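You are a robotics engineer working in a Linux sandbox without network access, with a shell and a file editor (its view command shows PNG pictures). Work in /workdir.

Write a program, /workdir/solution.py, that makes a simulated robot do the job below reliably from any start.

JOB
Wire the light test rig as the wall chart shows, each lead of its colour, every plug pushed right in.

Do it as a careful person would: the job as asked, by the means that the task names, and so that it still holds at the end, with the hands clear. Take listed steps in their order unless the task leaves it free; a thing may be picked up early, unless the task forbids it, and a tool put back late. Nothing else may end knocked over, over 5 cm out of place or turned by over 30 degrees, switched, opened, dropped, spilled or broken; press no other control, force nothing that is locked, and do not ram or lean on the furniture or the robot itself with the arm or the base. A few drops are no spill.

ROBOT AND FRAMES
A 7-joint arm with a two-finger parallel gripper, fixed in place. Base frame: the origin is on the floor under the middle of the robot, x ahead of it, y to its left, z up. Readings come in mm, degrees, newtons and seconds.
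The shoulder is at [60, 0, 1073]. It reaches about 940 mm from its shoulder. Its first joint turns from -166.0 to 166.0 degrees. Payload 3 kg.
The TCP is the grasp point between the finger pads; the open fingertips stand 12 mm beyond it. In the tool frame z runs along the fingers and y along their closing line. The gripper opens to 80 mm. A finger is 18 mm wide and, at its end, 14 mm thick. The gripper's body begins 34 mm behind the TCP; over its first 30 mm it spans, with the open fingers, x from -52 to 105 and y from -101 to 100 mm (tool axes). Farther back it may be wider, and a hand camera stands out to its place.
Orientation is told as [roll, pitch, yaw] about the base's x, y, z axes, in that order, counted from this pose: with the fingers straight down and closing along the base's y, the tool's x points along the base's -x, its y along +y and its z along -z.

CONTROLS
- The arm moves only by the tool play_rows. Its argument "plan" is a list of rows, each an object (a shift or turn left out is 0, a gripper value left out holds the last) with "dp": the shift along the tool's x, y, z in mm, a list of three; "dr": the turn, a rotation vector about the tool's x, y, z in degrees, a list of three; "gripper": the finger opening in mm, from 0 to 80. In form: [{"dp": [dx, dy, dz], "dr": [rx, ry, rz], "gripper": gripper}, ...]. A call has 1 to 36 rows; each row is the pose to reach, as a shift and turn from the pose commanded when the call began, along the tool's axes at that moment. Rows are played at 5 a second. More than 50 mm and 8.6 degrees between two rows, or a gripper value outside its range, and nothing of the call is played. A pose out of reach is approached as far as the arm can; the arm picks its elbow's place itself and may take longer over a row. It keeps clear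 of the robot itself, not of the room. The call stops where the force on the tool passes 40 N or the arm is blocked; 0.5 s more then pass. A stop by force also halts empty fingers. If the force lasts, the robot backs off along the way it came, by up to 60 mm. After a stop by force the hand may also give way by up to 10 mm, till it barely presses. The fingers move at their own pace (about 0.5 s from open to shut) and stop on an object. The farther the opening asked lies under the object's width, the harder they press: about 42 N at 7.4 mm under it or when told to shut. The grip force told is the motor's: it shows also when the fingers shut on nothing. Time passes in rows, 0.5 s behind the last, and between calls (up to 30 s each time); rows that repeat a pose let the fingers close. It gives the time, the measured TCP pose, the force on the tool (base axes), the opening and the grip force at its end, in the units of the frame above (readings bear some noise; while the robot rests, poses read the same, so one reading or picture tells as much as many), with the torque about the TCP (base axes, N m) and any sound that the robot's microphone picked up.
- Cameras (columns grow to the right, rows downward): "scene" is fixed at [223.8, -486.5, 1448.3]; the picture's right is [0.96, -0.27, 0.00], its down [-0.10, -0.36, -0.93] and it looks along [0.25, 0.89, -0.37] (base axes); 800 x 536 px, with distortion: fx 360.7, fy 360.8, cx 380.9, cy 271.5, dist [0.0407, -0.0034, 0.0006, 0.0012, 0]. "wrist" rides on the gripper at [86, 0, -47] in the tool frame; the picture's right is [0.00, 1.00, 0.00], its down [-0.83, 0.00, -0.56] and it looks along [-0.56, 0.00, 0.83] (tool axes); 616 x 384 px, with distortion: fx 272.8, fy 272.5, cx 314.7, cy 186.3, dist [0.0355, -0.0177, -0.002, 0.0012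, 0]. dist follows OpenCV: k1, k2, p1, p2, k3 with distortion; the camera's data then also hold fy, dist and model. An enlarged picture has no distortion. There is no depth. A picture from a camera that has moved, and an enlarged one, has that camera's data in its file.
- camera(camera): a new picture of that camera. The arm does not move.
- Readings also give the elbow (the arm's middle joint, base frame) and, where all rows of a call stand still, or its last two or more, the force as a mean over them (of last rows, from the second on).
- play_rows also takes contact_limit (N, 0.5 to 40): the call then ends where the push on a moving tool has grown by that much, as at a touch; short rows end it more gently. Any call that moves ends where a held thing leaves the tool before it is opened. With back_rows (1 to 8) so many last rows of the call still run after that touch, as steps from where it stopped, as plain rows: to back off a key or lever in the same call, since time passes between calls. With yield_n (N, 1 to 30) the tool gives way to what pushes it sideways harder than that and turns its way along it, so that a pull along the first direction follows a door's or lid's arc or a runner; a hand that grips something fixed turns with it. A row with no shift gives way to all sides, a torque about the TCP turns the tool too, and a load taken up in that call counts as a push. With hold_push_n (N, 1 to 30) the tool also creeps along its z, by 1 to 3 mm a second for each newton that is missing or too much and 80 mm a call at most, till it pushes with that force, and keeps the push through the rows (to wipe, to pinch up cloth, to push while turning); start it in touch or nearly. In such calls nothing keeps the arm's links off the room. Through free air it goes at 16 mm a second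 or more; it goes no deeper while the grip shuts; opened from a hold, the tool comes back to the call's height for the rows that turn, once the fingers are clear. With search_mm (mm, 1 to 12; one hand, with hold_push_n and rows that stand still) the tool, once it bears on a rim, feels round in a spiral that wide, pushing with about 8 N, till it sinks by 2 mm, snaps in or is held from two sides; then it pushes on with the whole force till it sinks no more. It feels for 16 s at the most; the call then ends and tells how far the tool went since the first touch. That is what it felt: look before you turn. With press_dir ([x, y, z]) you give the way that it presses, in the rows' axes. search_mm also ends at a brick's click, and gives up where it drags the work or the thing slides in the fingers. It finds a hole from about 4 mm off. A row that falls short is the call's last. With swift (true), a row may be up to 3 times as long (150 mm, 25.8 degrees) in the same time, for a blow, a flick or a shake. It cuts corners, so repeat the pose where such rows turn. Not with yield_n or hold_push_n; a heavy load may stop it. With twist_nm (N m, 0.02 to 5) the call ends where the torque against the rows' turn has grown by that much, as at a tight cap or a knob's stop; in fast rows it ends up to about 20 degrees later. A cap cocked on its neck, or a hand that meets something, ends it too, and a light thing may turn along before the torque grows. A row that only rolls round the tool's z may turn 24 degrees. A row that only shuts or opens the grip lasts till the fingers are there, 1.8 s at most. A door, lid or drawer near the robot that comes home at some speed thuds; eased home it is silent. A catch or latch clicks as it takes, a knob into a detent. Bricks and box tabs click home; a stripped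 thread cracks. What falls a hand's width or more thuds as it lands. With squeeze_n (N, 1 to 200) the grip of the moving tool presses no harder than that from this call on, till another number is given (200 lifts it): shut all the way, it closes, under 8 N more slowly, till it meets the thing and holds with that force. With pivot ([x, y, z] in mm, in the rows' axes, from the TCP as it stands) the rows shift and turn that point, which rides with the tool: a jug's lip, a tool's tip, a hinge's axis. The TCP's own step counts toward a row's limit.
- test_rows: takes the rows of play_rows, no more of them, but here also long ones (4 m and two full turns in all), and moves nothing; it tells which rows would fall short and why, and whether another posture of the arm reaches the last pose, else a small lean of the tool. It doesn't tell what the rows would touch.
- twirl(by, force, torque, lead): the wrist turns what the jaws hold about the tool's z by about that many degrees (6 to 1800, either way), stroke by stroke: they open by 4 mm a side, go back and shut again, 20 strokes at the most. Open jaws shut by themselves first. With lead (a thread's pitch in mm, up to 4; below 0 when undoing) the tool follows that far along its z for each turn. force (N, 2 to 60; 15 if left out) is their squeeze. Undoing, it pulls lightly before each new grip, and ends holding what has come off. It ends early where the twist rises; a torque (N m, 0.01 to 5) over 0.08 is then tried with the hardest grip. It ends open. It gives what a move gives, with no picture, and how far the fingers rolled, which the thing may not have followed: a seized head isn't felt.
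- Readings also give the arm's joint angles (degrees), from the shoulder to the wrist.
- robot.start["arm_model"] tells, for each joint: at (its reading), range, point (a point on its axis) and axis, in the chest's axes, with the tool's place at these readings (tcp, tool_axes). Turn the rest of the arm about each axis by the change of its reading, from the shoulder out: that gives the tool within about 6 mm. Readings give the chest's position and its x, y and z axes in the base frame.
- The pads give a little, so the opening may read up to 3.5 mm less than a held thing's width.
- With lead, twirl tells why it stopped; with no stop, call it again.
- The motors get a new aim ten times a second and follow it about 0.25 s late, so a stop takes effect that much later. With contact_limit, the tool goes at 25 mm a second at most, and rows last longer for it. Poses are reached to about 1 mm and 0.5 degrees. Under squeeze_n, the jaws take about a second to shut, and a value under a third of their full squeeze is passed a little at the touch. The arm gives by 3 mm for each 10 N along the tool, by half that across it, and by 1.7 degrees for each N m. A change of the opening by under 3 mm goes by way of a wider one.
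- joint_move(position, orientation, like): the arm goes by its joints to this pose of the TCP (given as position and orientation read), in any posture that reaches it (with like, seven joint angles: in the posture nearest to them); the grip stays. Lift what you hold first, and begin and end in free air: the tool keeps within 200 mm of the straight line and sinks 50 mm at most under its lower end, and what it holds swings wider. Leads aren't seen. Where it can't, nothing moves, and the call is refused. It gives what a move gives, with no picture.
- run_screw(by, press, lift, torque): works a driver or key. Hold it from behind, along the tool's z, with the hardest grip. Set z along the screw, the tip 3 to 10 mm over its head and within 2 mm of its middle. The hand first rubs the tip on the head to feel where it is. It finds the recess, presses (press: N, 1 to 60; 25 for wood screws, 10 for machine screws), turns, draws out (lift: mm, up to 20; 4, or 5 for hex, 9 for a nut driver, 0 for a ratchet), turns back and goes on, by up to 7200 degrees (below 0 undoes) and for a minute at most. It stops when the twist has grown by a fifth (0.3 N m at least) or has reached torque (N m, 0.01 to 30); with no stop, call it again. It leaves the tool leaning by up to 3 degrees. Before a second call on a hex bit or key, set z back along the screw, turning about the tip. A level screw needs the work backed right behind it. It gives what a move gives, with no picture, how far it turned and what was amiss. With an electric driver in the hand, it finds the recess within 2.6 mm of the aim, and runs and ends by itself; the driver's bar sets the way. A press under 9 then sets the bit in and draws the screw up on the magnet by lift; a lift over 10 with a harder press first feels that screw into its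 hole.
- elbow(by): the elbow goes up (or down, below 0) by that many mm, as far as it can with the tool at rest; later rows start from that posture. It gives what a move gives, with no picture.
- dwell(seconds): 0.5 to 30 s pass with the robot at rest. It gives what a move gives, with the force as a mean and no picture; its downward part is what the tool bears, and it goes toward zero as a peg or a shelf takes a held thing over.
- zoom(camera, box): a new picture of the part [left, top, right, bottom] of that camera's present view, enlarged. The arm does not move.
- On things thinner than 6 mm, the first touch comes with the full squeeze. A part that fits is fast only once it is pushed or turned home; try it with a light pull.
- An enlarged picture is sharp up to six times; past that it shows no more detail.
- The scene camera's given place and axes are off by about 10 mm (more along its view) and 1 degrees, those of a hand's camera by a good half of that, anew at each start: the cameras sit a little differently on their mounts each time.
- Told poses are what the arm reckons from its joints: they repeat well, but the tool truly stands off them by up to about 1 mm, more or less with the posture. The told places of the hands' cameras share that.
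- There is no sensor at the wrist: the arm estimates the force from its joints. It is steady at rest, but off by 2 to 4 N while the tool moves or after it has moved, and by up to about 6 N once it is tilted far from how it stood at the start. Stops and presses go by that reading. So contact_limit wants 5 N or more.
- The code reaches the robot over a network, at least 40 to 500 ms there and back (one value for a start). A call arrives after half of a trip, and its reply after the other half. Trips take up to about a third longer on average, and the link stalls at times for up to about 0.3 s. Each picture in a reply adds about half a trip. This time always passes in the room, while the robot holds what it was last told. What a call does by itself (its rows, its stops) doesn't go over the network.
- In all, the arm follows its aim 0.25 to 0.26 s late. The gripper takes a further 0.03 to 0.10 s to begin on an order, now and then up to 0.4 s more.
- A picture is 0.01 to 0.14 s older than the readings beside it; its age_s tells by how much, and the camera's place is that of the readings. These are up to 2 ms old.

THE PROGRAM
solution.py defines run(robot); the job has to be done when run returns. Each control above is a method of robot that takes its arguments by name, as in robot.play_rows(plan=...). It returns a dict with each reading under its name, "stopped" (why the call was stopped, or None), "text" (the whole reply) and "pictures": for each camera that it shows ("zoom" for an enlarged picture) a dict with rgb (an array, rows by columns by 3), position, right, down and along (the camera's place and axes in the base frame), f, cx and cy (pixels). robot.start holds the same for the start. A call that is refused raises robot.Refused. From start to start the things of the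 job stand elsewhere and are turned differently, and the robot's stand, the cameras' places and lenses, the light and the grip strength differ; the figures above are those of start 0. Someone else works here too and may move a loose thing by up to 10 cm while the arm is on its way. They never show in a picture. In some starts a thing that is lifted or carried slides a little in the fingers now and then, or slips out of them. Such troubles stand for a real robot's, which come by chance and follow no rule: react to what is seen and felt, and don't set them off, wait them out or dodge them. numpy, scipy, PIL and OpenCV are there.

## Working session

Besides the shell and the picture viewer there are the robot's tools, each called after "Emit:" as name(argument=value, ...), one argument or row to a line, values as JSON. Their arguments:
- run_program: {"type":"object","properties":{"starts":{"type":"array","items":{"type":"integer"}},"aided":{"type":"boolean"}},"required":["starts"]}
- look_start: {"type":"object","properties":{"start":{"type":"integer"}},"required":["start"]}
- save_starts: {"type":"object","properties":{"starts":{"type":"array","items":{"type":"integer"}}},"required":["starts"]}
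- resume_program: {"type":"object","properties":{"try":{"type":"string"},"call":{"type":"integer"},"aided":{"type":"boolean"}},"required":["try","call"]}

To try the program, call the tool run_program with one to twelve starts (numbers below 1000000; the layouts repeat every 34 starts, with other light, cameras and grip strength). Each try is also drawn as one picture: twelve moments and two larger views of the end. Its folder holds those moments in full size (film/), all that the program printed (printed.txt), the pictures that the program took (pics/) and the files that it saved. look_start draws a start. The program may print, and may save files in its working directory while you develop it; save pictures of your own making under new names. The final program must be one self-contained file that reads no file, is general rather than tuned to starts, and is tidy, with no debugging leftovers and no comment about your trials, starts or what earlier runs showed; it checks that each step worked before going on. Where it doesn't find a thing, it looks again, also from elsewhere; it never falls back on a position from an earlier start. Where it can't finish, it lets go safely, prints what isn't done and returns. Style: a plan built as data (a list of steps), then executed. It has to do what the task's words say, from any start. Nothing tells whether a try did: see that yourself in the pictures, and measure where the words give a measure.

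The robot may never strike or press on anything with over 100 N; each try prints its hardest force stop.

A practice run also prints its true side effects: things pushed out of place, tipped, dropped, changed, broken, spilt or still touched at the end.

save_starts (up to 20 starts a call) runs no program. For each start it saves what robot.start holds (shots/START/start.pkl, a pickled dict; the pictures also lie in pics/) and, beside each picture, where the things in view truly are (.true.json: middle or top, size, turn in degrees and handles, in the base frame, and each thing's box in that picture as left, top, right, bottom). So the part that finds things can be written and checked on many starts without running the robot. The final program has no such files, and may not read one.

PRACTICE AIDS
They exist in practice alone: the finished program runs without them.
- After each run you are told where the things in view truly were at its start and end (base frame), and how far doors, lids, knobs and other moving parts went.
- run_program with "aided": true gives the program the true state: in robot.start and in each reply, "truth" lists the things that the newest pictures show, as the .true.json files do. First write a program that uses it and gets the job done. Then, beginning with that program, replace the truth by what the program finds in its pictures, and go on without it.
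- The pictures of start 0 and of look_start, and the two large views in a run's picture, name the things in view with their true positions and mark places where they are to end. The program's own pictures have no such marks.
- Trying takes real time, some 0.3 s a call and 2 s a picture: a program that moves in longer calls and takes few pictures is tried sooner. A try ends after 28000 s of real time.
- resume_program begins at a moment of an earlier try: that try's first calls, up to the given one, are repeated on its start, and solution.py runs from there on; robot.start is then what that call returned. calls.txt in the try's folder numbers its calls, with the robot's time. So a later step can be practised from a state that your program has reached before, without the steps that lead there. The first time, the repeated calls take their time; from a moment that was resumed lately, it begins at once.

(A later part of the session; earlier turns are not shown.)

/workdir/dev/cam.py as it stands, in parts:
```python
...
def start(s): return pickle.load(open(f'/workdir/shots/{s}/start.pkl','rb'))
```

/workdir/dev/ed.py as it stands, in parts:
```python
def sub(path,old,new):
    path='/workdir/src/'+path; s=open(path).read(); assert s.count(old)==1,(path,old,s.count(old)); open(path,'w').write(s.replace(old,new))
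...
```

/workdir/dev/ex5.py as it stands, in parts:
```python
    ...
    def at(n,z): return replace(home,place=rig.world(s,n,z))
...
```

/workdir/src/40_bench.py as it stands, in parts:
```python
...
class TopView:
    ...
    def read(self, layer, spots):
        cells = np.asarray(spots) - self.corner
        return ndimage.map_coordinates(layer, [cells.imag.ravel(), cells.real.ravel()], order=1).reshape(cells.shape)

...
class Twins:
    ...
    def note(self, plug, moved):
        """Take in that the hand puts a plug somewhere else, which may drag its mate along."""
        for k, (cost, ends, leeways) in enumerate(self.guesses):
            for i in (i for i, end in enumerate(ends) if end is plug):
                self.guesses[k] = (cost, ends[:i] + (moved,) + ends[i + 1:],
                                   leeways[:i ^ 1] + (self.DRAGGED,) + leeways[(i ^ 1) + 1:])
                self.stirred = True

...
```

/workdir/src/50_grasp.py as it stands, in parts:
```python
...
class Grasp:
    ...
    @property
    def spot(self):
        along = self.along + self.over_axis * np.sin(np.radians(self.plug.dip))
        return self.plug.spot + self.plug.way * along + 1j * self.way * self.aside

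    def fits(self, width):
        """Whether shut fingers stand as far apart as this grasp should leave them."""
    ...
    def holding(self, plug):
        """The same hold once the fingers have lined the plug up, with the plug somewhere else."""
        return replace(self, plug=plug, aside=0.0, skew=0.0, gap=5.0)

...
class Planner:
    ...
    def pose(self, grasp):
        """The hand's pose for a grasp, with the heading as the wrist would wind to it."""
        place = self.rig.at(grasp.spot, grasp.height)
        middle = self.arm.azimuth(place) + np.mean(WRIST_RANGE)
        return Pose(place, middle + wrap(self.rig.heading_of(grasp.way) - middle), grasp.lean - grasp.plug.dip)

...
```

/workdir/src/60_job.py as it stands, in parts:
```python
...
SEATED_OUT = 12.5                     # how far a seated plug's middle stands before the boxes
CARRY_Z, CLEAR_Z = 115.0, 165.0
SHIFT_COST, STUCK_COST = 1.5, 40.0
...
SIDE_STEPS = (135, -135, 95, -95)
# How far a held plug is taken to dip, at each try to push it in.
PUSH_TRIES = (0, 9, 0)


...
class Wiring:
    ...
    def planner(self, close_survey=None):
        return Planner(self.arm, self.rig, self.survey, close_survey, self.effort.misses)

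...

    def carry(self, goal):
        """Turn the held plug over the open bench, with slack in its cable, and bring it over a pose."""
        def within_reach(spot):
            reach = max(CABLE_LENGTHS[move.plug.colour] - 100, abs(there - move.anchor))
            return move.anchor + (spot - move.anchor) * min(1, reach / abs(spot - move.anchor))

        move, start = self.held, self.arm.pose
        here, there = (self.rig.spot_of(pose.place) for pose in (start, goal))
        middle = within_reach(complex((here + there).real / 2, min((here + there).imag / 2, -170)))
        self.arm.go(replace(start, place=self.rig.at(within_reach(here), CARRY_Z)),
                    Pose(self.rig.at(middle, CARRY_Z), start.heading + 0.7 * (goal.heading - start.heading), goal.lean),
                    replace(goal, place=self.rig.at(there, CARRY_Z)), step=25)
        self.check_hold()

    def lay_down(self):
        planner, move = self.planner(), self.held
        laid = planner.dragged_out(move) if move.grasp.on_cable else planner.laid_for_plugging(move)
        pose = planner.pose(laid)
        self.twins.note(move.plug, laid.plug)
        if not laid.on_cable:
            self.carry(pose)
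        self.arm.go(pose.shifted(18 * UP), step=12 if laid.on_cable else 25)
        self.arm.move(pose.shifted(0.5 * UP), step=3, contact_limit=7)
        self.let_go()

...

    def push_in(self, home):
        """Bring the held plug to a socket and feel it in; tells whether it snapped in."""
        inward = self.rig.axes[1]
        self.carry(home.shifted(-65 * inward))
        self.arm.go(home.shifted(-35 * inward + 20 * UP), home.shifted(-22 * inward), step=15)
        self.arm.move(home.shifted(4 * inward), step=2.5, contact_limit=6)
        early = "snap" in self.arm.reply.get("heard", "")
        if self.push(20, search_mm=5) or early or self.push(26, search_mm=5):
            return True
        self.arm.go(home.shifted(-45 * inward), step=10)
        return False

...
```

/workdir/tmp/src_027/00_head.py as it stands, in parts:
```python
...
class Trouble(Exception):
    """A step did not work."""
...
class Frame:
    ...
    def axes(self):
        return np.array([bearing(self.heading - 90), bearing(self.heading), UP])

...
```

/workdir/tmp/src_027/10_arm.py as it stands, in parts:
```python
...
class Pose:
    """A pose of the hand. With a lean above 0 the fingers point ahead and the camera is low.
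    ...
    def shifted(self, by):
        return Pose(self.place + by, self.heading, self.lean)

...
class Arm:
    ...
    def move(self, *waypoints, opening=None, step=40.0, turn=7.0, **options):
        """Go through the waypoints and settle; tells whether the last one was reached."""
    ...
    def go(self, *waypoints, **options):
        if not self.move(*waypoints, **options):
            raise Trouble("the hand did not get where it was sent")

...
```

View /workdir/tmp/a.png

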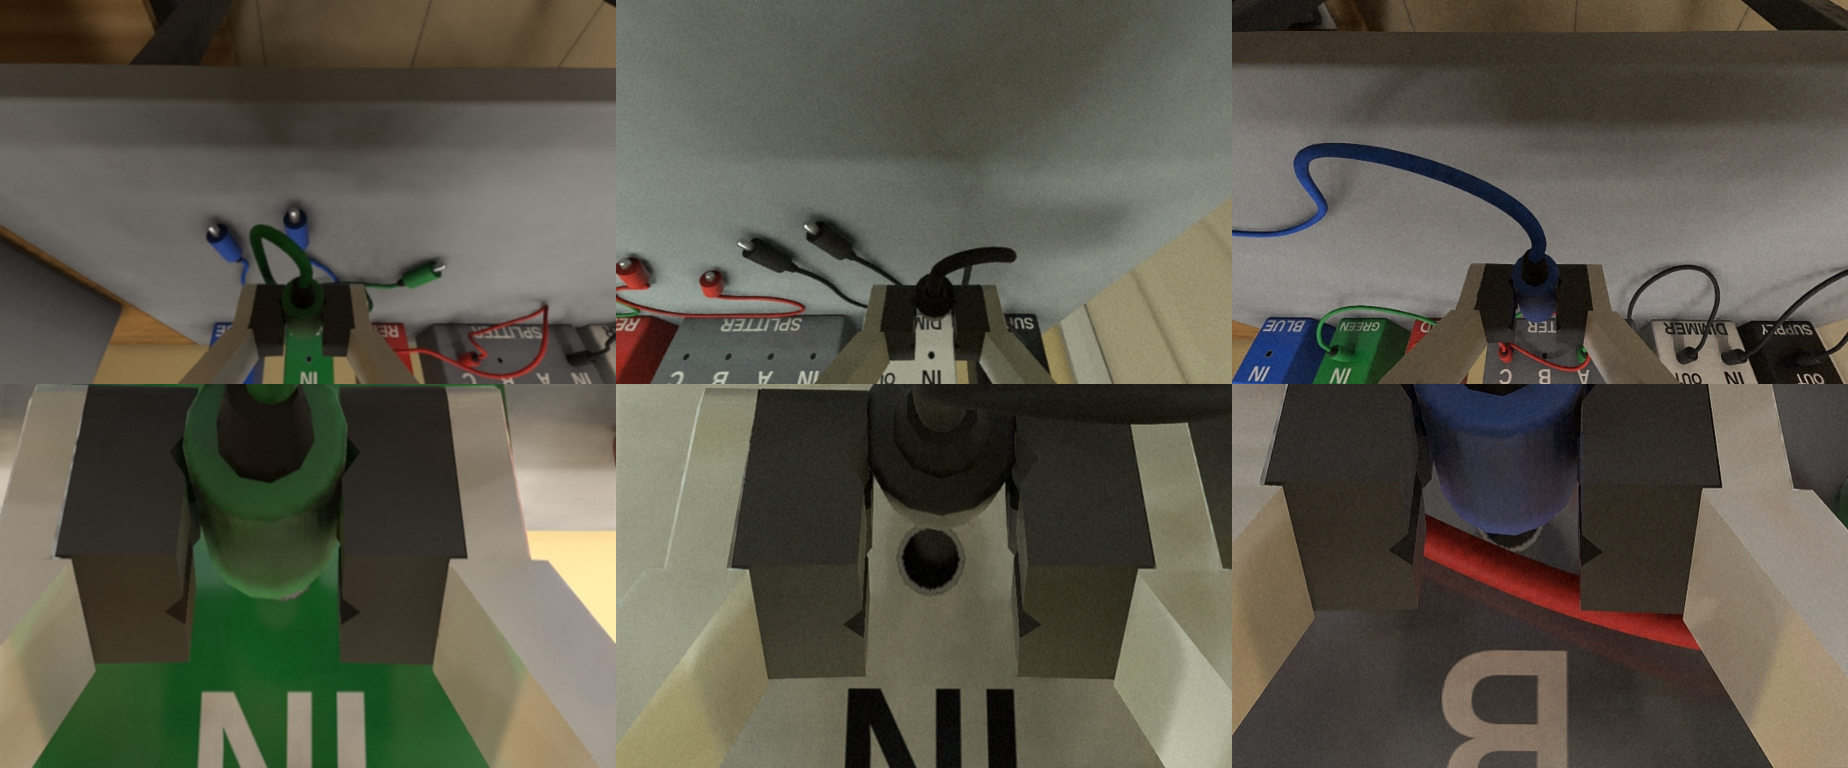

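```bash
cd /workdir && python3 - <<'E'
exec(open('dev/ed.py').read())
sub('60_job.py','''# How far a held plug is taken to dip, at each try to push it in.
PUSH_TRIES = (0, 9, 0)
''','''# The tries to push a held plug in: how far it is taken to dip, and how far out and how high it is carried first.
# A long, low way draws its own cable from before the socket.
PUSH_TRIES = [(0, CARRY_OUT, CARRY_Z), (0, 280, 70), (9, 280, 70)]
''')
sub('60_job.py','CARRY_Z, CLEAR_Z = 115.0, 165.0','CARRY_OUT, CARRY_Z, CLEAR_Z = 170.0, 115.0, 165.0')
sub('60_job.py','def carry(self, goal):','def carry(self, goal, out=CARRY_OUT, height=CARRY_Z):')
sub('60_job.py','''min((here + there).imag / 2, -170)))
        self.arm.go(replace(start, place=self.rig.at(within_reach(here), CARRY_Z)),
                    Pose(self.rig.at(middle, CARRY_Z), start.heading + 0.7 * (goal.heading - start.heading), goal.lean),
                    replace(goal, place=self.rig.at(there, CARRY_Z)), step=25)
''','''min((here + there).imag / 2, -out)))
        self.arm.go(replace(start, place=self.rig.at(within_reach(here), height)),
                    Pose(self.rig.at(middle, height), start.heading + 0.7 * (goal.heading - start.heading), goal.lean),
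                    replace(goal, place=self.rig.at(there, height)), step=25)
''')
sub('60_job.py','''    def push_in(self, home):
        """Bring the held plug to a socket and feel it in; tells whether it snapped in."""
        inward = self.rig.axes[1]
        self.carry(home.shifted(-65 * inward))
''','''    def push_in(self, dip, out, height):
        """Bring the held plug to its socket and feel it in; tells whether it snapped in."""
        inward = self.rig.axes[1]
        home = self.planner().pose(self.held.grasp.holding(replace(self.held.goal, dip=-dip)))
        self.carry(home.shifted(-65 * inward), out, height)
''')
sub('60_job.py','''        planner, move = self.planner(), self.held
        if not any(self.push_in(planner.pose(move.grasp.holding(replace(move.goal, dip=-dip)))) for dip in PUSH_TRIES):
            raise Trouble("the plug did not snap in")
        self.filled.add(move.goal.socket)
        self.twins.note(move.plug, move.goal)
''','''        if not any(self.push_in(*attempt) for attempt in PUSH_TRIES):
            raise Trouble("the plug did not snap in")
        self.filled.add(self.held.goal.socket)
        self.twins.note(self.held.plug, self.held.goal)
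''')
sub('50_grasp.py','''    def spot(self):
        along = self.along + self.over_axis * np.sin(np.radians(self.plug.dip))
''','''    def spot(self):
        """Where the TCP goes. Skewed fingers push a plug ahead as they line it up, so they start farther forward."""
        along = self.along + self.over_axis * np.sin(np.radians(self.plug.dip)) \\
            + (0 if self.on_cable else abs(self.skew) / 10)
''')
E
awk 'length>120{print FILENAME": "FNR}' src/*.py; grep -E "^   #(31[0-9]|32[0-9]|33[0-5]) |SURVEY v8[0-9]|^MOVE" runs/028_start161/log.txt | tail -32 | sed -E 's/q\[[^]]*\]//' | cut -c1-330 | grep -v look_over; python3 dev/t30.py 028 2>&1 | tail -15 | cut -c1-200
```

```text
MOVE splitter C PLUG cost 0.00 swing -143 r(48,-243)@143 f1 (-6,0) a0 k0 g6 l0.7 d0.0
MOVE blue IN SHIFT cost 1.57 swing 180 b(266,-120)@180 f-1 (0,0) a0 k0 g4.5 l0.7 d0.0
MOVE splitter B PLUG cost 2.23 swing -205 b(244,-185)@-155 f1 (-6,0) a-8 k-20 g6 l4.7 d0.0
MOVE blue IN SHIFT cost 2.87 swing 179 b(202,-137)@-179 f-1 (0,0) a0 k0 g4.5 l4.7 d0.0
MOVE blue IN PLUG cost 0.00 swing 78 b(170,-187)@-78 f1 (-6,0) a0 k0 g6 l0.7 d0.0
MOVE green IN PLUG cost 0.00 swing -176 g(137,-255)@176 f1 (-6,0) a0 k0 g6 l0.7 d0.0
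   #310 t717 insert/push_in play10 {'hold_push_n': 20, 'search_mm': 5} at 187.1,-24.7,42.6 w12.6 f[-1. -9. -1.]  stopped in row 10: it sank and bears again, or is held from two sides; the commanded pose is now the measured one {'the tool went since the first touch': [0.8, 0.8, -2.0]}
   #311 t726 insert/push_in play10 {'hold_push_n': 26, 'search_mm': 5} at 186.7,-24.2,43.4 w12.6 f[-1. -7. -1.]  stopped in row 10: it sank and bears again, or is held from two sides; the commanded pose is now the measured one {'the tool went since the first touch': [0.0, 0.7, 1.0]}
   #312 t728 insert/push_in play7  at 186.8,-64.0,46.2 w12.6 f[0. 3. 0.]   
   #313 t731 insert/push_in/carry play14  at 186.1,-83.9,115.4 w12.6 f[ 0.  1. -1.]   
   #314 t734 insert/push_in play8  at 186.0,-40.7,49.7 w12.6 f[-1.  2.  0.]   
   #316 t736 insert/push_in play13 {'contact_limit': 6} at 187.2,-26.5,48.2 w12.6 f[ 0.  1. -2.]  stopped in row 8: the force on the tool changed by as much as was asked; the commanded pose now lies on the row's line, as far along as the tool got 
   #317 t746 insert/push_in play10 {'hold_push_n': 20, 'search_mm': 5} at 187.3,-18.8,48.4 w12.6 f[ 0. -8. -0.]  stopped in row 10: it sank and bears again, or is held from two sides; the commanded pose is now the measured one {'the tool went since the first touch': [3.9, 3.9, 0.5], 'heard': 'snap'}
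   #318 t748 insert/let_go play4  at 187.3,-18.8,48.4 w23.5 f[ 0.  2. -1.]   
   #319 t749 insert/let_go/rise play3  at 186.9,-30.7,66.7 w23.5 f[0. 1. 0.]   
   #320 t751 insert/let_go/rise play4  at 186.9,-30.7,66.6 w53.5 f[0. 1. 0.]   
   #321 t752 insert/let_go/rise play5  at 186.9,-49.0,164.6 w53.5 f[-0.  1. -1.]   
SURVEY v81 g(194,-263)@113:1.44 | IN supUT:1.0,2 dimIN:1.0,2 dimUT:1.0,2 splIN:1.1,2 spl C:1.0,1 redIN:0.9,2 greIN:1.0,-0 spl B:1.0,2 bluIN:1.0,2 | TW 76 81 
MOVE green IN PLUG cost 0.00 swing 0 g(187,-15)@0 f1 (-6,0) a0.0 k0.0 g4.0 l0.7 d0.0
   #328 t767 press_home play22  at 186.3,-20.5,72.5 w22.1 f[ 1.  1. -0.]   
   #329 t770 press_home play10 {'contact_limit': 7} at 186.1,-20.9,49.9 w22.1 f[-0.  1.  1.]   
   #330 t772 press_home play4  at 186.6,-21.1,49.9 w12.6 f[1. 1. 1.]   
   #331 t774 press_home play10 {'hold_push_n': 20} at 186.8,-20.5,50.2 w12.6 f[  2. -19.   6.]   
   #332 t777 press_home/let_go play4  at 186.8,-20.6,50.3 w23.5 f[0. 2. 0.]   
   #333 t778 press_home/let_go/rise play3  at 185.8,-25.4,67.4 w23.5 f[0. 1. 0.]   
   #334 t780 press_home/let_go/rise play3  at 186.7,-32.1,68.3 w23.5 f[-0.  1.  0.]   
   #335 t782 press_home/let_go/rise play4  at 186.7,-32.1,68.2 w53.5 f[-0.  1.  0.]   
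SURVEY v84 g(194,-262)@113:1.44 | IN supUT:1.1,1 dimIN:1.0,2 dimUT:1.0,2 splIN:1.1,2 spl C:1.0,2 redIN:0.9,2 greIN:1.1,0 spl B:1.1,2 bluIN:1.1,2 | TW 76 81 
MOVE splitter A PLUG cost 0.00 swing -113 g(194,-262)@113 f1 (-6,0) a0 k0 g6 l0.7 d0.0
028_start134 10 last n -13.7..-12.5 []
028_start139 10 last n -14.5..-13.8 []
028_start141 10 last n -14.6..-13.1 []
028_start146 10 last n -14.1..-14.1 []
028_start147 10 last n -14.8..-14.2 []
028_start158 10 last n -13.9..-13.2 []
028_start160 10 last n -13.7..-12.8 []
028_start161 10 last n -14.4..-13.7 []
028_start162 10 last n -14.8..-13.6 []
028_start164 10 last n -14.3..-13.4 []
028_start166 10 last n -14.6..-13.1 []
028_start168 10 last n -15.1..-13.6 []
```

```bash
cd /workdir && dev/build.sh clean && wc -l solution.py && python3 -m py_compile solution.py && cat src/00_head.py src/10_arm.py src/20_view.py
```

```text
1373 solution.py
1373 solution.py
"""Wire the light test rig as its wall chart shows.

Lengths are in mm and angles in degrees. The rig frame has s along the row of boxes (to the
right), n toward the wall (0 at the boxes' fronts) and z up from the bench. A heading is the way
that a plug's tip, or the hand camera's view, points when seen from above.
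"""
import itertools
from collections import Counter
from contextlib import suppress
from dataclasses import dataclass, replace
from functools import partial
from typing import Callable

import cv2
import numpy as np
from scipy import ndimage, optimize
from scipy.spatial.transform import Rotation

UP = np.array([0.0, 0.0, 1.0])
COLOURS = ("red", "green", "blue", "black")

# The rig's build: places of the sockets along s, and the spans of its boxes.
SOCKETS = {"supply OUT": -340.0, "dimmer IN": -256.0, "dimmer OUT": -204.0, "splitter IN": -132.0,
           "splitter A": -88.0, "splitter B": -44.0, "splitter C": 0.0,
           "red IN": 92.0, "green IN": 187.0, "blue IN": 282.0}
SOCKET_Z = 42.0
BOX_DEPTH, WALL = 80.0, 120.0
BENCH_LEFT, BENCH_RIGHT, BENCH_FRONT = -418, 382, -328
USUAL_BENCH_HEIGHT = 740.0
PLUG_LENGTH, PLUG_BODY, PLUG_RADIUS = 48.0, 28.0, 7.0
CABLE_LENGTHS = {"red": 405.0, "green": 405.0, "blue": 405.0, "black": 315.0}
CABLE_STEP = 5.0


class Trouble(Exception):
    """A step did not work."""


def bearing(heading):
    return np.array([np.cos(np.radians(heading)), np.sin(np.radians(heading)), 0.0])


def heading_of(vector):
    return float(np.degrees(np.arctan2(vector[1], vector[0])))


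def wrap(angle):
    return (angle + 180.0) % 360.0 - 180.0


def unit(vector):
    return vector / np.linalg.norm(vector, axis=-1, keepdims=True)


def disc(radius):
    reach = int(np.ceil(radius))
    y, x = np.mgrid[-reach:reach + 1, -reach:reach + 1]
    return (np.hypot(x, y) <= radius).astype(np.uint8)


def corners(low, high):
    return np.array(list(itertools.product(*zip(low, high))), float)


@dataclass
class Frame:
    """An upright frame: s to the right of its heading, n along it, z up."""
    origin: np.ndarray
    heading: float

    @property
    def axes(self):
        return np.array([bearing(self.heading - 90), bearing(self.heading), UP])

    def world(self, s, n, z):
        return self.origin + np.stack(np.broadcast_arrays(s, n, z), -1) @ self.axes

    def local(self, points):
        return (np.asarray(points) - self.origin) @ self.axes.T

    def at(self, spots, z):
        return self.world(np.real(spots), np.imag(spots), z)

    def heading_of(self, way):
        return self.heading + float(np.angle(way / 1j, deg=True))

    def spot_of(self, points):
        return self.local(points) @ (1, 1j, 0)


# ---------------------------------------------------------------- the arm

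TOOL_DOWN = np.diag([-1.0, 1.0, -1.0])
WRIST_BACK, WRIST_IN = 207.0, 88.0    # the wrist's middle lies behind the TCP, and in toward the shoulder
STRETCH_RANGE = (225.0, 705.0)        # from the shoulder to the wrist, with the elbow folded and straight


@dataclass
class Pose:
    """A pose of the hand. With a lean above 0 the fingers point ahead and the camera is low.

    The heading is not wrapped, so that the difference of two poses tells which way to turn.
    """
    place: np.ndarray
    heading: float
    lean: float = 0.0

    @property
    def axes(self):
        return Rotation.from_euler("ZY", [self.heading, -self.lean], degrees=True).as_matrix() @ TOOL_DOWN

    def shifted(self, by):
        return Pose(self.place + by, self.heading, self.lean)

    def toward(self, other, step=40.0, turn=7.0):
        """The poses on the straight way to another one."""
        shift, swing, tilt = other.place - self.place, other.heading - self.heading, other.lean - self.lean
        count = int(np.ceil(max(np.linalg.norm(shift) / step, np.hypot(swing, tilt) / turn, 1)))
        return [Pose(self.place + shift * t, self.heading + swing * t, self.lean + tilt * t)
                for t in np.arange(1, count + 1) / count]


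class Arm:
    """Moves the hand through poses and keeps the newest readings."""

    def __init__(self, robot):
        self.robot = robot
        self.shoulder = np.array(robot.start["chest position"]) + robot.start["arm_model"]["point"][0]
        self.take(robot.start)

    def take(self, reply):
        self.reply = reply
        self.joints = np.array(reply["joint angles"], float)
        self.width = float(reply["gripper_width"])
        self.force = np.array(reply.get("mean force", reply["ft_force"]), float)
        self.axes = Rotation.from_euler("xyz", reply["orientation"], degrees=True).as_matrix() @ TOOL_DOWN
        place, ahead = np.array(reply["position"], float), heading_of(self.axes[:, 1]) - 90
        wound = self.azimuth(place) - self.joints[4] * np.cos(np.radians(self.joints[5])) - self.joints[6]
        lean = np.degrees(np.arctan2(self.axes[:, 2] @ bearing(ahead), -self.axes[2, 2]))
        self.pose = Pose(place, wound + wrap(ahead - wound), float(lean))
        return reply

    def azimuth(self, place):
        return heading_of(place - self.shoulder)

    def stretch(self, pose):
        """How far the wrist would stand from the shoulder."""
        joint = pose.place - WRIST_BACK * pose.axes[:, 2]
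        return np.linalg.norm(joint - WRIST_IN * bearing(self.azimuth(joint)) - self.shoulder)

    def stands_at(self, pose):
        return np.linalg.norm(self.pose.place - pose.place) < 4 and abs(self.pose.heading - pose.heading) < 2.5

    def rows(self, poses):
        return [{"dp": (self.axes.T @ (pose.place - self.pose.place)).tolist(),
                 "dr": Rotation.from_matrix(self.axes.T @ pose.axes).as_rotvec(degrees=True).tolist()}
                for pose in poses]

    def play(self, rows, **options):
        try:
            return self.take(self.robot.play_rows(plan=rows, **options))
        except self.robot.Refused as refusal:
            raise Trouble(f"a move was refused: {refusal}") from refusal

    def move(self, *waypoints, opening=None, step=40.0, turn=7.0, **options):
        """Go through the waypoints and settle; tells whether the last one was reached."""
        poses = []
        for before, after in zip((self.pose,) + waypoints, waypoints):
            poses += before.toward(after, step, turn)
        while poses:
            swing = np.cumsum(np.abs(np.diff([self.pose.heading] + [pose.heading for pose in poses])))
            count = min(34, int(np.sum(swing < 165)))
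            part, poses = poses[:count], poses[count:]
            rows = self.rows(part if poses else part + part[-1:] * 2)
            if opening is not None:
                rows[0]["gripper"] = opening
            stopped = self.play(rows, **options)["stopped"]
            if not stopped and not self.stands_at(part[-1]):
                rest = self.pose.toward(part[-1], step, turn)[:34]
                stopped = self.play(self.rows(rest + rest[-1:] * 2), **options)["stopped"]
            if stopped or not self.stands_at(part[-1]):
                return False
        return True

    def go(self, *waypoints, **options):
        if not self.move(*waypoints, **options):
            raise Trouble("the hand did not get where it was sent")

    def grip(self, opening):
        self.play([{"gripper": float(opening)}] * 4)
        return self.width

    def straighten(self):
        """Bring an elbow that has swung aside back over the arm. The hand must be in free air."""
        if abs(self.joints[2]) > 30:
            azimuth = self.azimuth(self.pose.place)
            like = [azimuth, 0, 0, self.joints[3], 0, self.joints[5], azimuth - self.pose.heading]
            with suppress(self.robot.Refused):
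                self.take(self.robot.joint_move(position=self.reply["position"], orientation=self.reply["orientation"],
                                                like=[float(angle) for angle in like]))


# ---------------------------------------------------------------- pictures

class View:
    """A picture with its camera. `mount` corrects the camera's told place and axes."""

    def __init__(self, picture, mount=None, hand=None):
        self.rgb, self.hand = np.asarray(picture["rgb"]), hand
        self.told_place = np.array(picture["position"], float)
        self.told_axes = Rotation.from_matrix([picture["right"], picture["down"], picture["along"]]).as_matrix()
        self.focal = np.array([picture["f"], picture.get("fy", picture["f"])], float)
        self.centre = np.array([picture["cx"], picture["cy"]], float)
        self.distortion = np.array(picture.get("dist", np.zeros(5)), float)
        self.correct(np.zeros(6) if mount is None else mount)

    def correct(self, mount):
        self.place = self.told_place + mount[:3] @ self.told_axes
        self.axes = Rotation.from_rotvec(mount[3:], degrees=True).as_matrix() @ self.told_axes

    def pixel(self, points):
        seen = (np.asarray(points, float) - self.place) @ self.axes.T
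        x, y = np.moveaxis(np.clip(seen[..., :2] / np.maximum(seen[..., 2:], 1.0), -1.8, 1.8), -1, 0)
        k1, k2, p1, p2, k3 = self.distortion
        r = x * x + y * y
        gain = 1 + r * (k1 + r * (k2 + r * k3))
        bent = np.stack([x * gain + 2 * p1 * x * y + p2 * (r + 2 * x * x),
                         y * gain + 2 * p2 * x * y + p1 * (r + 2 * y * y)], -1)
        return bent * self.focal + self.centre

    def ray(self, pixels):
        bent = (np.asarray(pixels, float) - self.centre) / self.focal
        flat = cv2.undistortPoints(bent.reshape(-1, 1, 2), np.eye(3), self.distortion).reshape(bent.shape)
        return unit(np.concatenate([flat, np.ones_like(flat[..., :1])], -1) @ self.axes)

    def at_height(self, pixels, height):
        ray = self.ray(pixels)
        return self.place + ray * ((height - self.place[2]) / ray[..., 2:])

    def sample(self, points, image=None):
        """The picture's values at a 2-D grid of points."""
        pixels = self.pixel(points).astype(np.float32)
        return cv2.remap(self.rgb if image is None else image, pixels[..., 0], pixels[..., 1], cv2.INTER_LINEAR)

    def outline(self, *solids):
        """A mask of the pixels that convex solids, given by their corners, cover."""
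        mask = np.zeros(self.rgb.shape[:2], np.uint8)
        for solid in solids:
            cv2.fillConvexPoly(mask, cv2.convexHull(np.round(self.pixel(solid)).astype(np.int32)), 1)
        return mask

    def unhidden(self):
        """A mask of the pixels that the fingers leave free."""
        place, axes, width = self.hand
        finger = np.vstack([corners((-12, width / 2 - 3, -6), (10, width / 2 + 18, 13.5)),
                            corners((-13, width / 2 - 3, -45), (13, width / 2 + 32, -30))])
        mask = 1 - self.outline(*(place + finger * (1, side, 1) @ axes.T for side in (1, -1)))
        mask[[0, 1, -2, -1]] = mask[:, [0, 1, -2, -1]] = 0
        return mask


class Eye:
    """The hand camera."""

    def __init__(self, arm):
        self.arm, self.mount = arm, np.zeros(6)
        view = View(arm.robot.start["pictures"]["wrist"])
        self.seat = arm.axes.T @ (view.place - arm.pose.place), view.axes @ arm.axes

    def view_of(self, picture):
        return View(picture, self.mount, (self.arm.pose.place, self.arm.axes, self.arm.width))

    def look(self):
        return self.view_of(self.arm.robot.camera(camera="wrist")["pictures"]["wrist"])

    def pose_for(self, place, heading, tilt):
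        """The hand's pose that puts the camera there, looking `tilt` ahead of straight down."""
        along = self.seat[1][2]
        pose = Pose(place, heading, tilt - np.degrees(np.arctan2(-along[0], along[2])))
        return pose.shifted(-pose.axes @ self.seat[0])


def purity(rgb):
    """By how much red, green and blue each exceed the other two."""
    return rgb - np.maximum(np.roll(rgb, 1, -1), np.roll(rgb, 2, -1))
```

```bash
cd /workdir && cat src/30_rig.py src/35_chart.py
```

```text
# ---------------------------------------------------------------- finding the rig

def rig_guesses(view, shoulder):
    """Rig frames that would explain a row of a red, a green and a blue lamp, best first."""
    rgb = cv2.GaussianBlur(view.rgb, (0, 0), 1).astype(np.float32)
    tint, lamps = purity(rgb) / (rgb + 15), []
    for i, least in enumerate((0.5, 0.25, 0.3)):
        mask = cv2.morphologyEx((tint[..., i] > least).astype(np.uint8), cv2.MORPH_OPEN, disc(2.9))
        _, _, stats, middles = cv2.connectedComponentsWithStats(mask)
        places = view.at_height(middles, USUAL_BENCH_HEIGHT + 60)
        depths = (places - view.place) @ view.axes[2]
        areas = stats[:, cv2.CC_STAT_AREA] * (depths / view.focal[0]) ** 2
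        lamps.append(places[1:][((depths > 0) & (areas > 1500) & (areas < 25000))[1:]])
    guesses = []
    for red, green, blue in itertools.product(*lamps):
        misfit = abs(np.linalg.norm(blue - red) - (SOCKETS["blue IN"] - SOCKETS["red IN"])) \
            + 2 * np.linalg.norm((red + blue) / 2 - green)
        middle = Frame((red + green + blue) / 3, heading_of(blue - red) + 90)
        rig = Frame(middle.world(-SOCKETS["green IN"], -BOX_DEPTH / 2, -60), middle.heading)
        s, n, _ = rig.local(shoulder)
        if misfit < 90 and abs(s) < 400 and -900 < n < -450:
            guesses.append((misfit + abs(s) / 10 + abs(n) / 10, rig))
    return [rig for _, rig in sorted(guesses, key=lambda guess: guess[0])]


def frames_about(rig):
    """Frames that differ from a guessed one by as much as such a guess may be off; the nearest come first."""
    for turn, shift in itertools.product((0, -6, 6, -12, 12), (0, -20, 20)):
        lamps = Frame(rig.world(SOCKETS["green IN"], shift, 0), rig.heading + turn)
        yield Frame(lamps.world(-SOCKETS["green IN"], 0, 0), lamps.heading)


def dark_discs(view, rig):
    """The pixels of the socket-sized dark discs on the boxes' fronts."""
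    scale = 0.5
    along, up = np.meshgrid(np.arange(-420, 360, scale), np.arange(-5, 90, scale))
    points = rig.world(along, 0, up)
    shade = view.sample(points, view.rgb.max(2).astype(np.float32))
    smooth = cv2.GaussianBlur(shade, (0, 0), 1 / scale)
    around = cv2.erode(smooth, disc(7.5 / scale) - np.pad(disc(6 / scale), 3))
    contrast = (around - smooth) / (around + 10) * cv2.erode(view.sample(points, view.unhidden()), disc(8 / scale))
    pixels = []
    for peak in zip(*np.nonzero((contrast > 0.2) & (contrast == cv2.dilate(contrast, disc(6 / scale))))):
        depth = around[peak] - smooth[peak]
        dark = np.clip((around[peak] - shade) / depth - 0.3, 0, 0.4) / 0.4
        dark *= np.hypot(along - along[peak], up - up[peak]) < 5
        if 15 < dark.sum() * scale ** 2 < 60:
            pixels.append(view.pixel(np.tensordot(dark, points, 2) / dark.sum()))
    return np.reshape(pixels, (-1, 2))


def socket_marks(view, rig, slack):
    """Name the dark discs by the sockets' spacing; they may lie `slack` off their due places."""
    pixels, built, best, marks = dark_discs(view, rig), np.array(list(SOCKETS.values())), 0, {}
    if len(pixels) < 2:
        return marks
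    seen = rig.local(view.at_height(pixels, rig.origin[2] + SOCKET_Z)) @ (1, 1j, 0)
    for (i, j), (a, b) in itertools.product(itertools.permutations(range(len(seen)), 2),
                                            itertools.combinations(range(len(built)), 2)):
        stretch = (seen[j] - seen[i]) / (built[b] - built[a])
        due = seen[i] + stretch * (built - built[a])
        off = np.abs(due[:, None] - seen)
        found = (off.min(1) < 3) & (np.abs(due - built) < slack)
        score = found.sum() - np.abs(due - built).mean() / (4 * slack)
        if abs(stretch - 1) < 0.15 and score > best:
            best = score
            marks = {name: pixels[k] for name, k, hit in zip(SOCKETS, off.argmin(1), found) if hit}
    return marks


def adjust(sightings, rig, mount, height_doubt):
    """Fit the rig's frame, its sockets' places and the camera's mount to all socket sightings."""
    names, built = list(SOCKETS), np.array(list(SOCKETS.values()))

    def unpack(x):
        return Frame(rig.origin + x[6:9], rig.heading + x[9]), built + x[10:]

    def misfit(x):
        frame, places = unpack(x)
        terms = [x[:3] / 20, x[3:6] / 2, [x[8] / height_doubt], [x[9] / 30], x[10:] / 2]
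        for view, marks in sightings:
            view.correct(x[:6])
            for name, pixel in marks.items():
                point = frame.world(places[names.index(name)], 0, SOCKET_Z)
                terms.append((view.pixel(point) - pixel) / view.focal * np.linalg.norm(point - view.place))
        return np.concatenate(terms)

    fit = optimize.least_squares(misfit, np.r_[mount, np.zeros(4 + len(names))], loss="soft_l1", f_scale=0.7)
    frame, places = unpack(fit.x)
    return frame, dict(zip(names, places)), fit.x[:6], float(np.sqrt(np.mean(misfit(fit.x)[8 + len(names):] ** 2)))


# ---------------------------------------------------------------- reading the chart

@dataclass(frozen=True)
class Lead:
    colour: str
    sockets: tuple

    def __str__(self):
        return f"{self.colour} lead from {self.sockets[0]} to {self.sockets[1]}"


def charted_leads(view, rig):
    """The leads that the chart shows: a wire drops from each socket and meets its mate at its foot."""
    along, up = np.meshgrid(np.arange(-400, 400, 0.5), np.arange(420, 110, -0.5))
    points = rig.world(along, WALL, up)
    rgb = view.sample(points).astype(np.float32)
    paper = cv2.morphologyEx(cv2.GaussianBlur(rgb, (0, 0), 1), cv2.MORPH_CLOSE, np.ones((1, 25), np.uint8))
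    ratio = rgb / (paper + 1)
    ink = (ratio.min(-1) < 0.62) * cv2.erode(view.sample(points, view.unhidden()), np.ones((1, 25), np.uint8))
    upright = cv2.morphologyEx(ink, cv2.MORPH_OPEN, np.ones((20, 1), np.uint8))
    counts = (np.diff(upright.astype(int), axis=1) > 0).sum(1)
    band = np.nonzero(ndimage.binary_erosion(counts == len(SOCKETS), iterations=12))[0]
    if not len(band):
        return []
    row, wires = band[-1], []
    for (columns,), name in zip(ndimage.find_objects(ndimage.label(upright[row])[0]), SOCKETS):
        column = (columns.start + columns.stop) // 2
        tint = purity(ratio[row - 10:row + 10, column].mean(0))
        drawn = ndimage.binary_closing(upright[row - 20:, column - 6:column + 7].any(1), iterations=12)
        wires.append((COLOURS[tint.argmax()] if tint.max() > 0.12 else "black", drawn[20:].argmin(), name))
    leads = []
    while wires:
        colour, foot, name = wires.pop(0)
        mates = [wire for wire in wires if wire[0] == colour and abs(wire[1] - foot) < 20]
        if not mates:
            return []
        wires.remove(mates[0])
        leads.append(Lead(colour, (name, mates[0][2])))
    return leads
```

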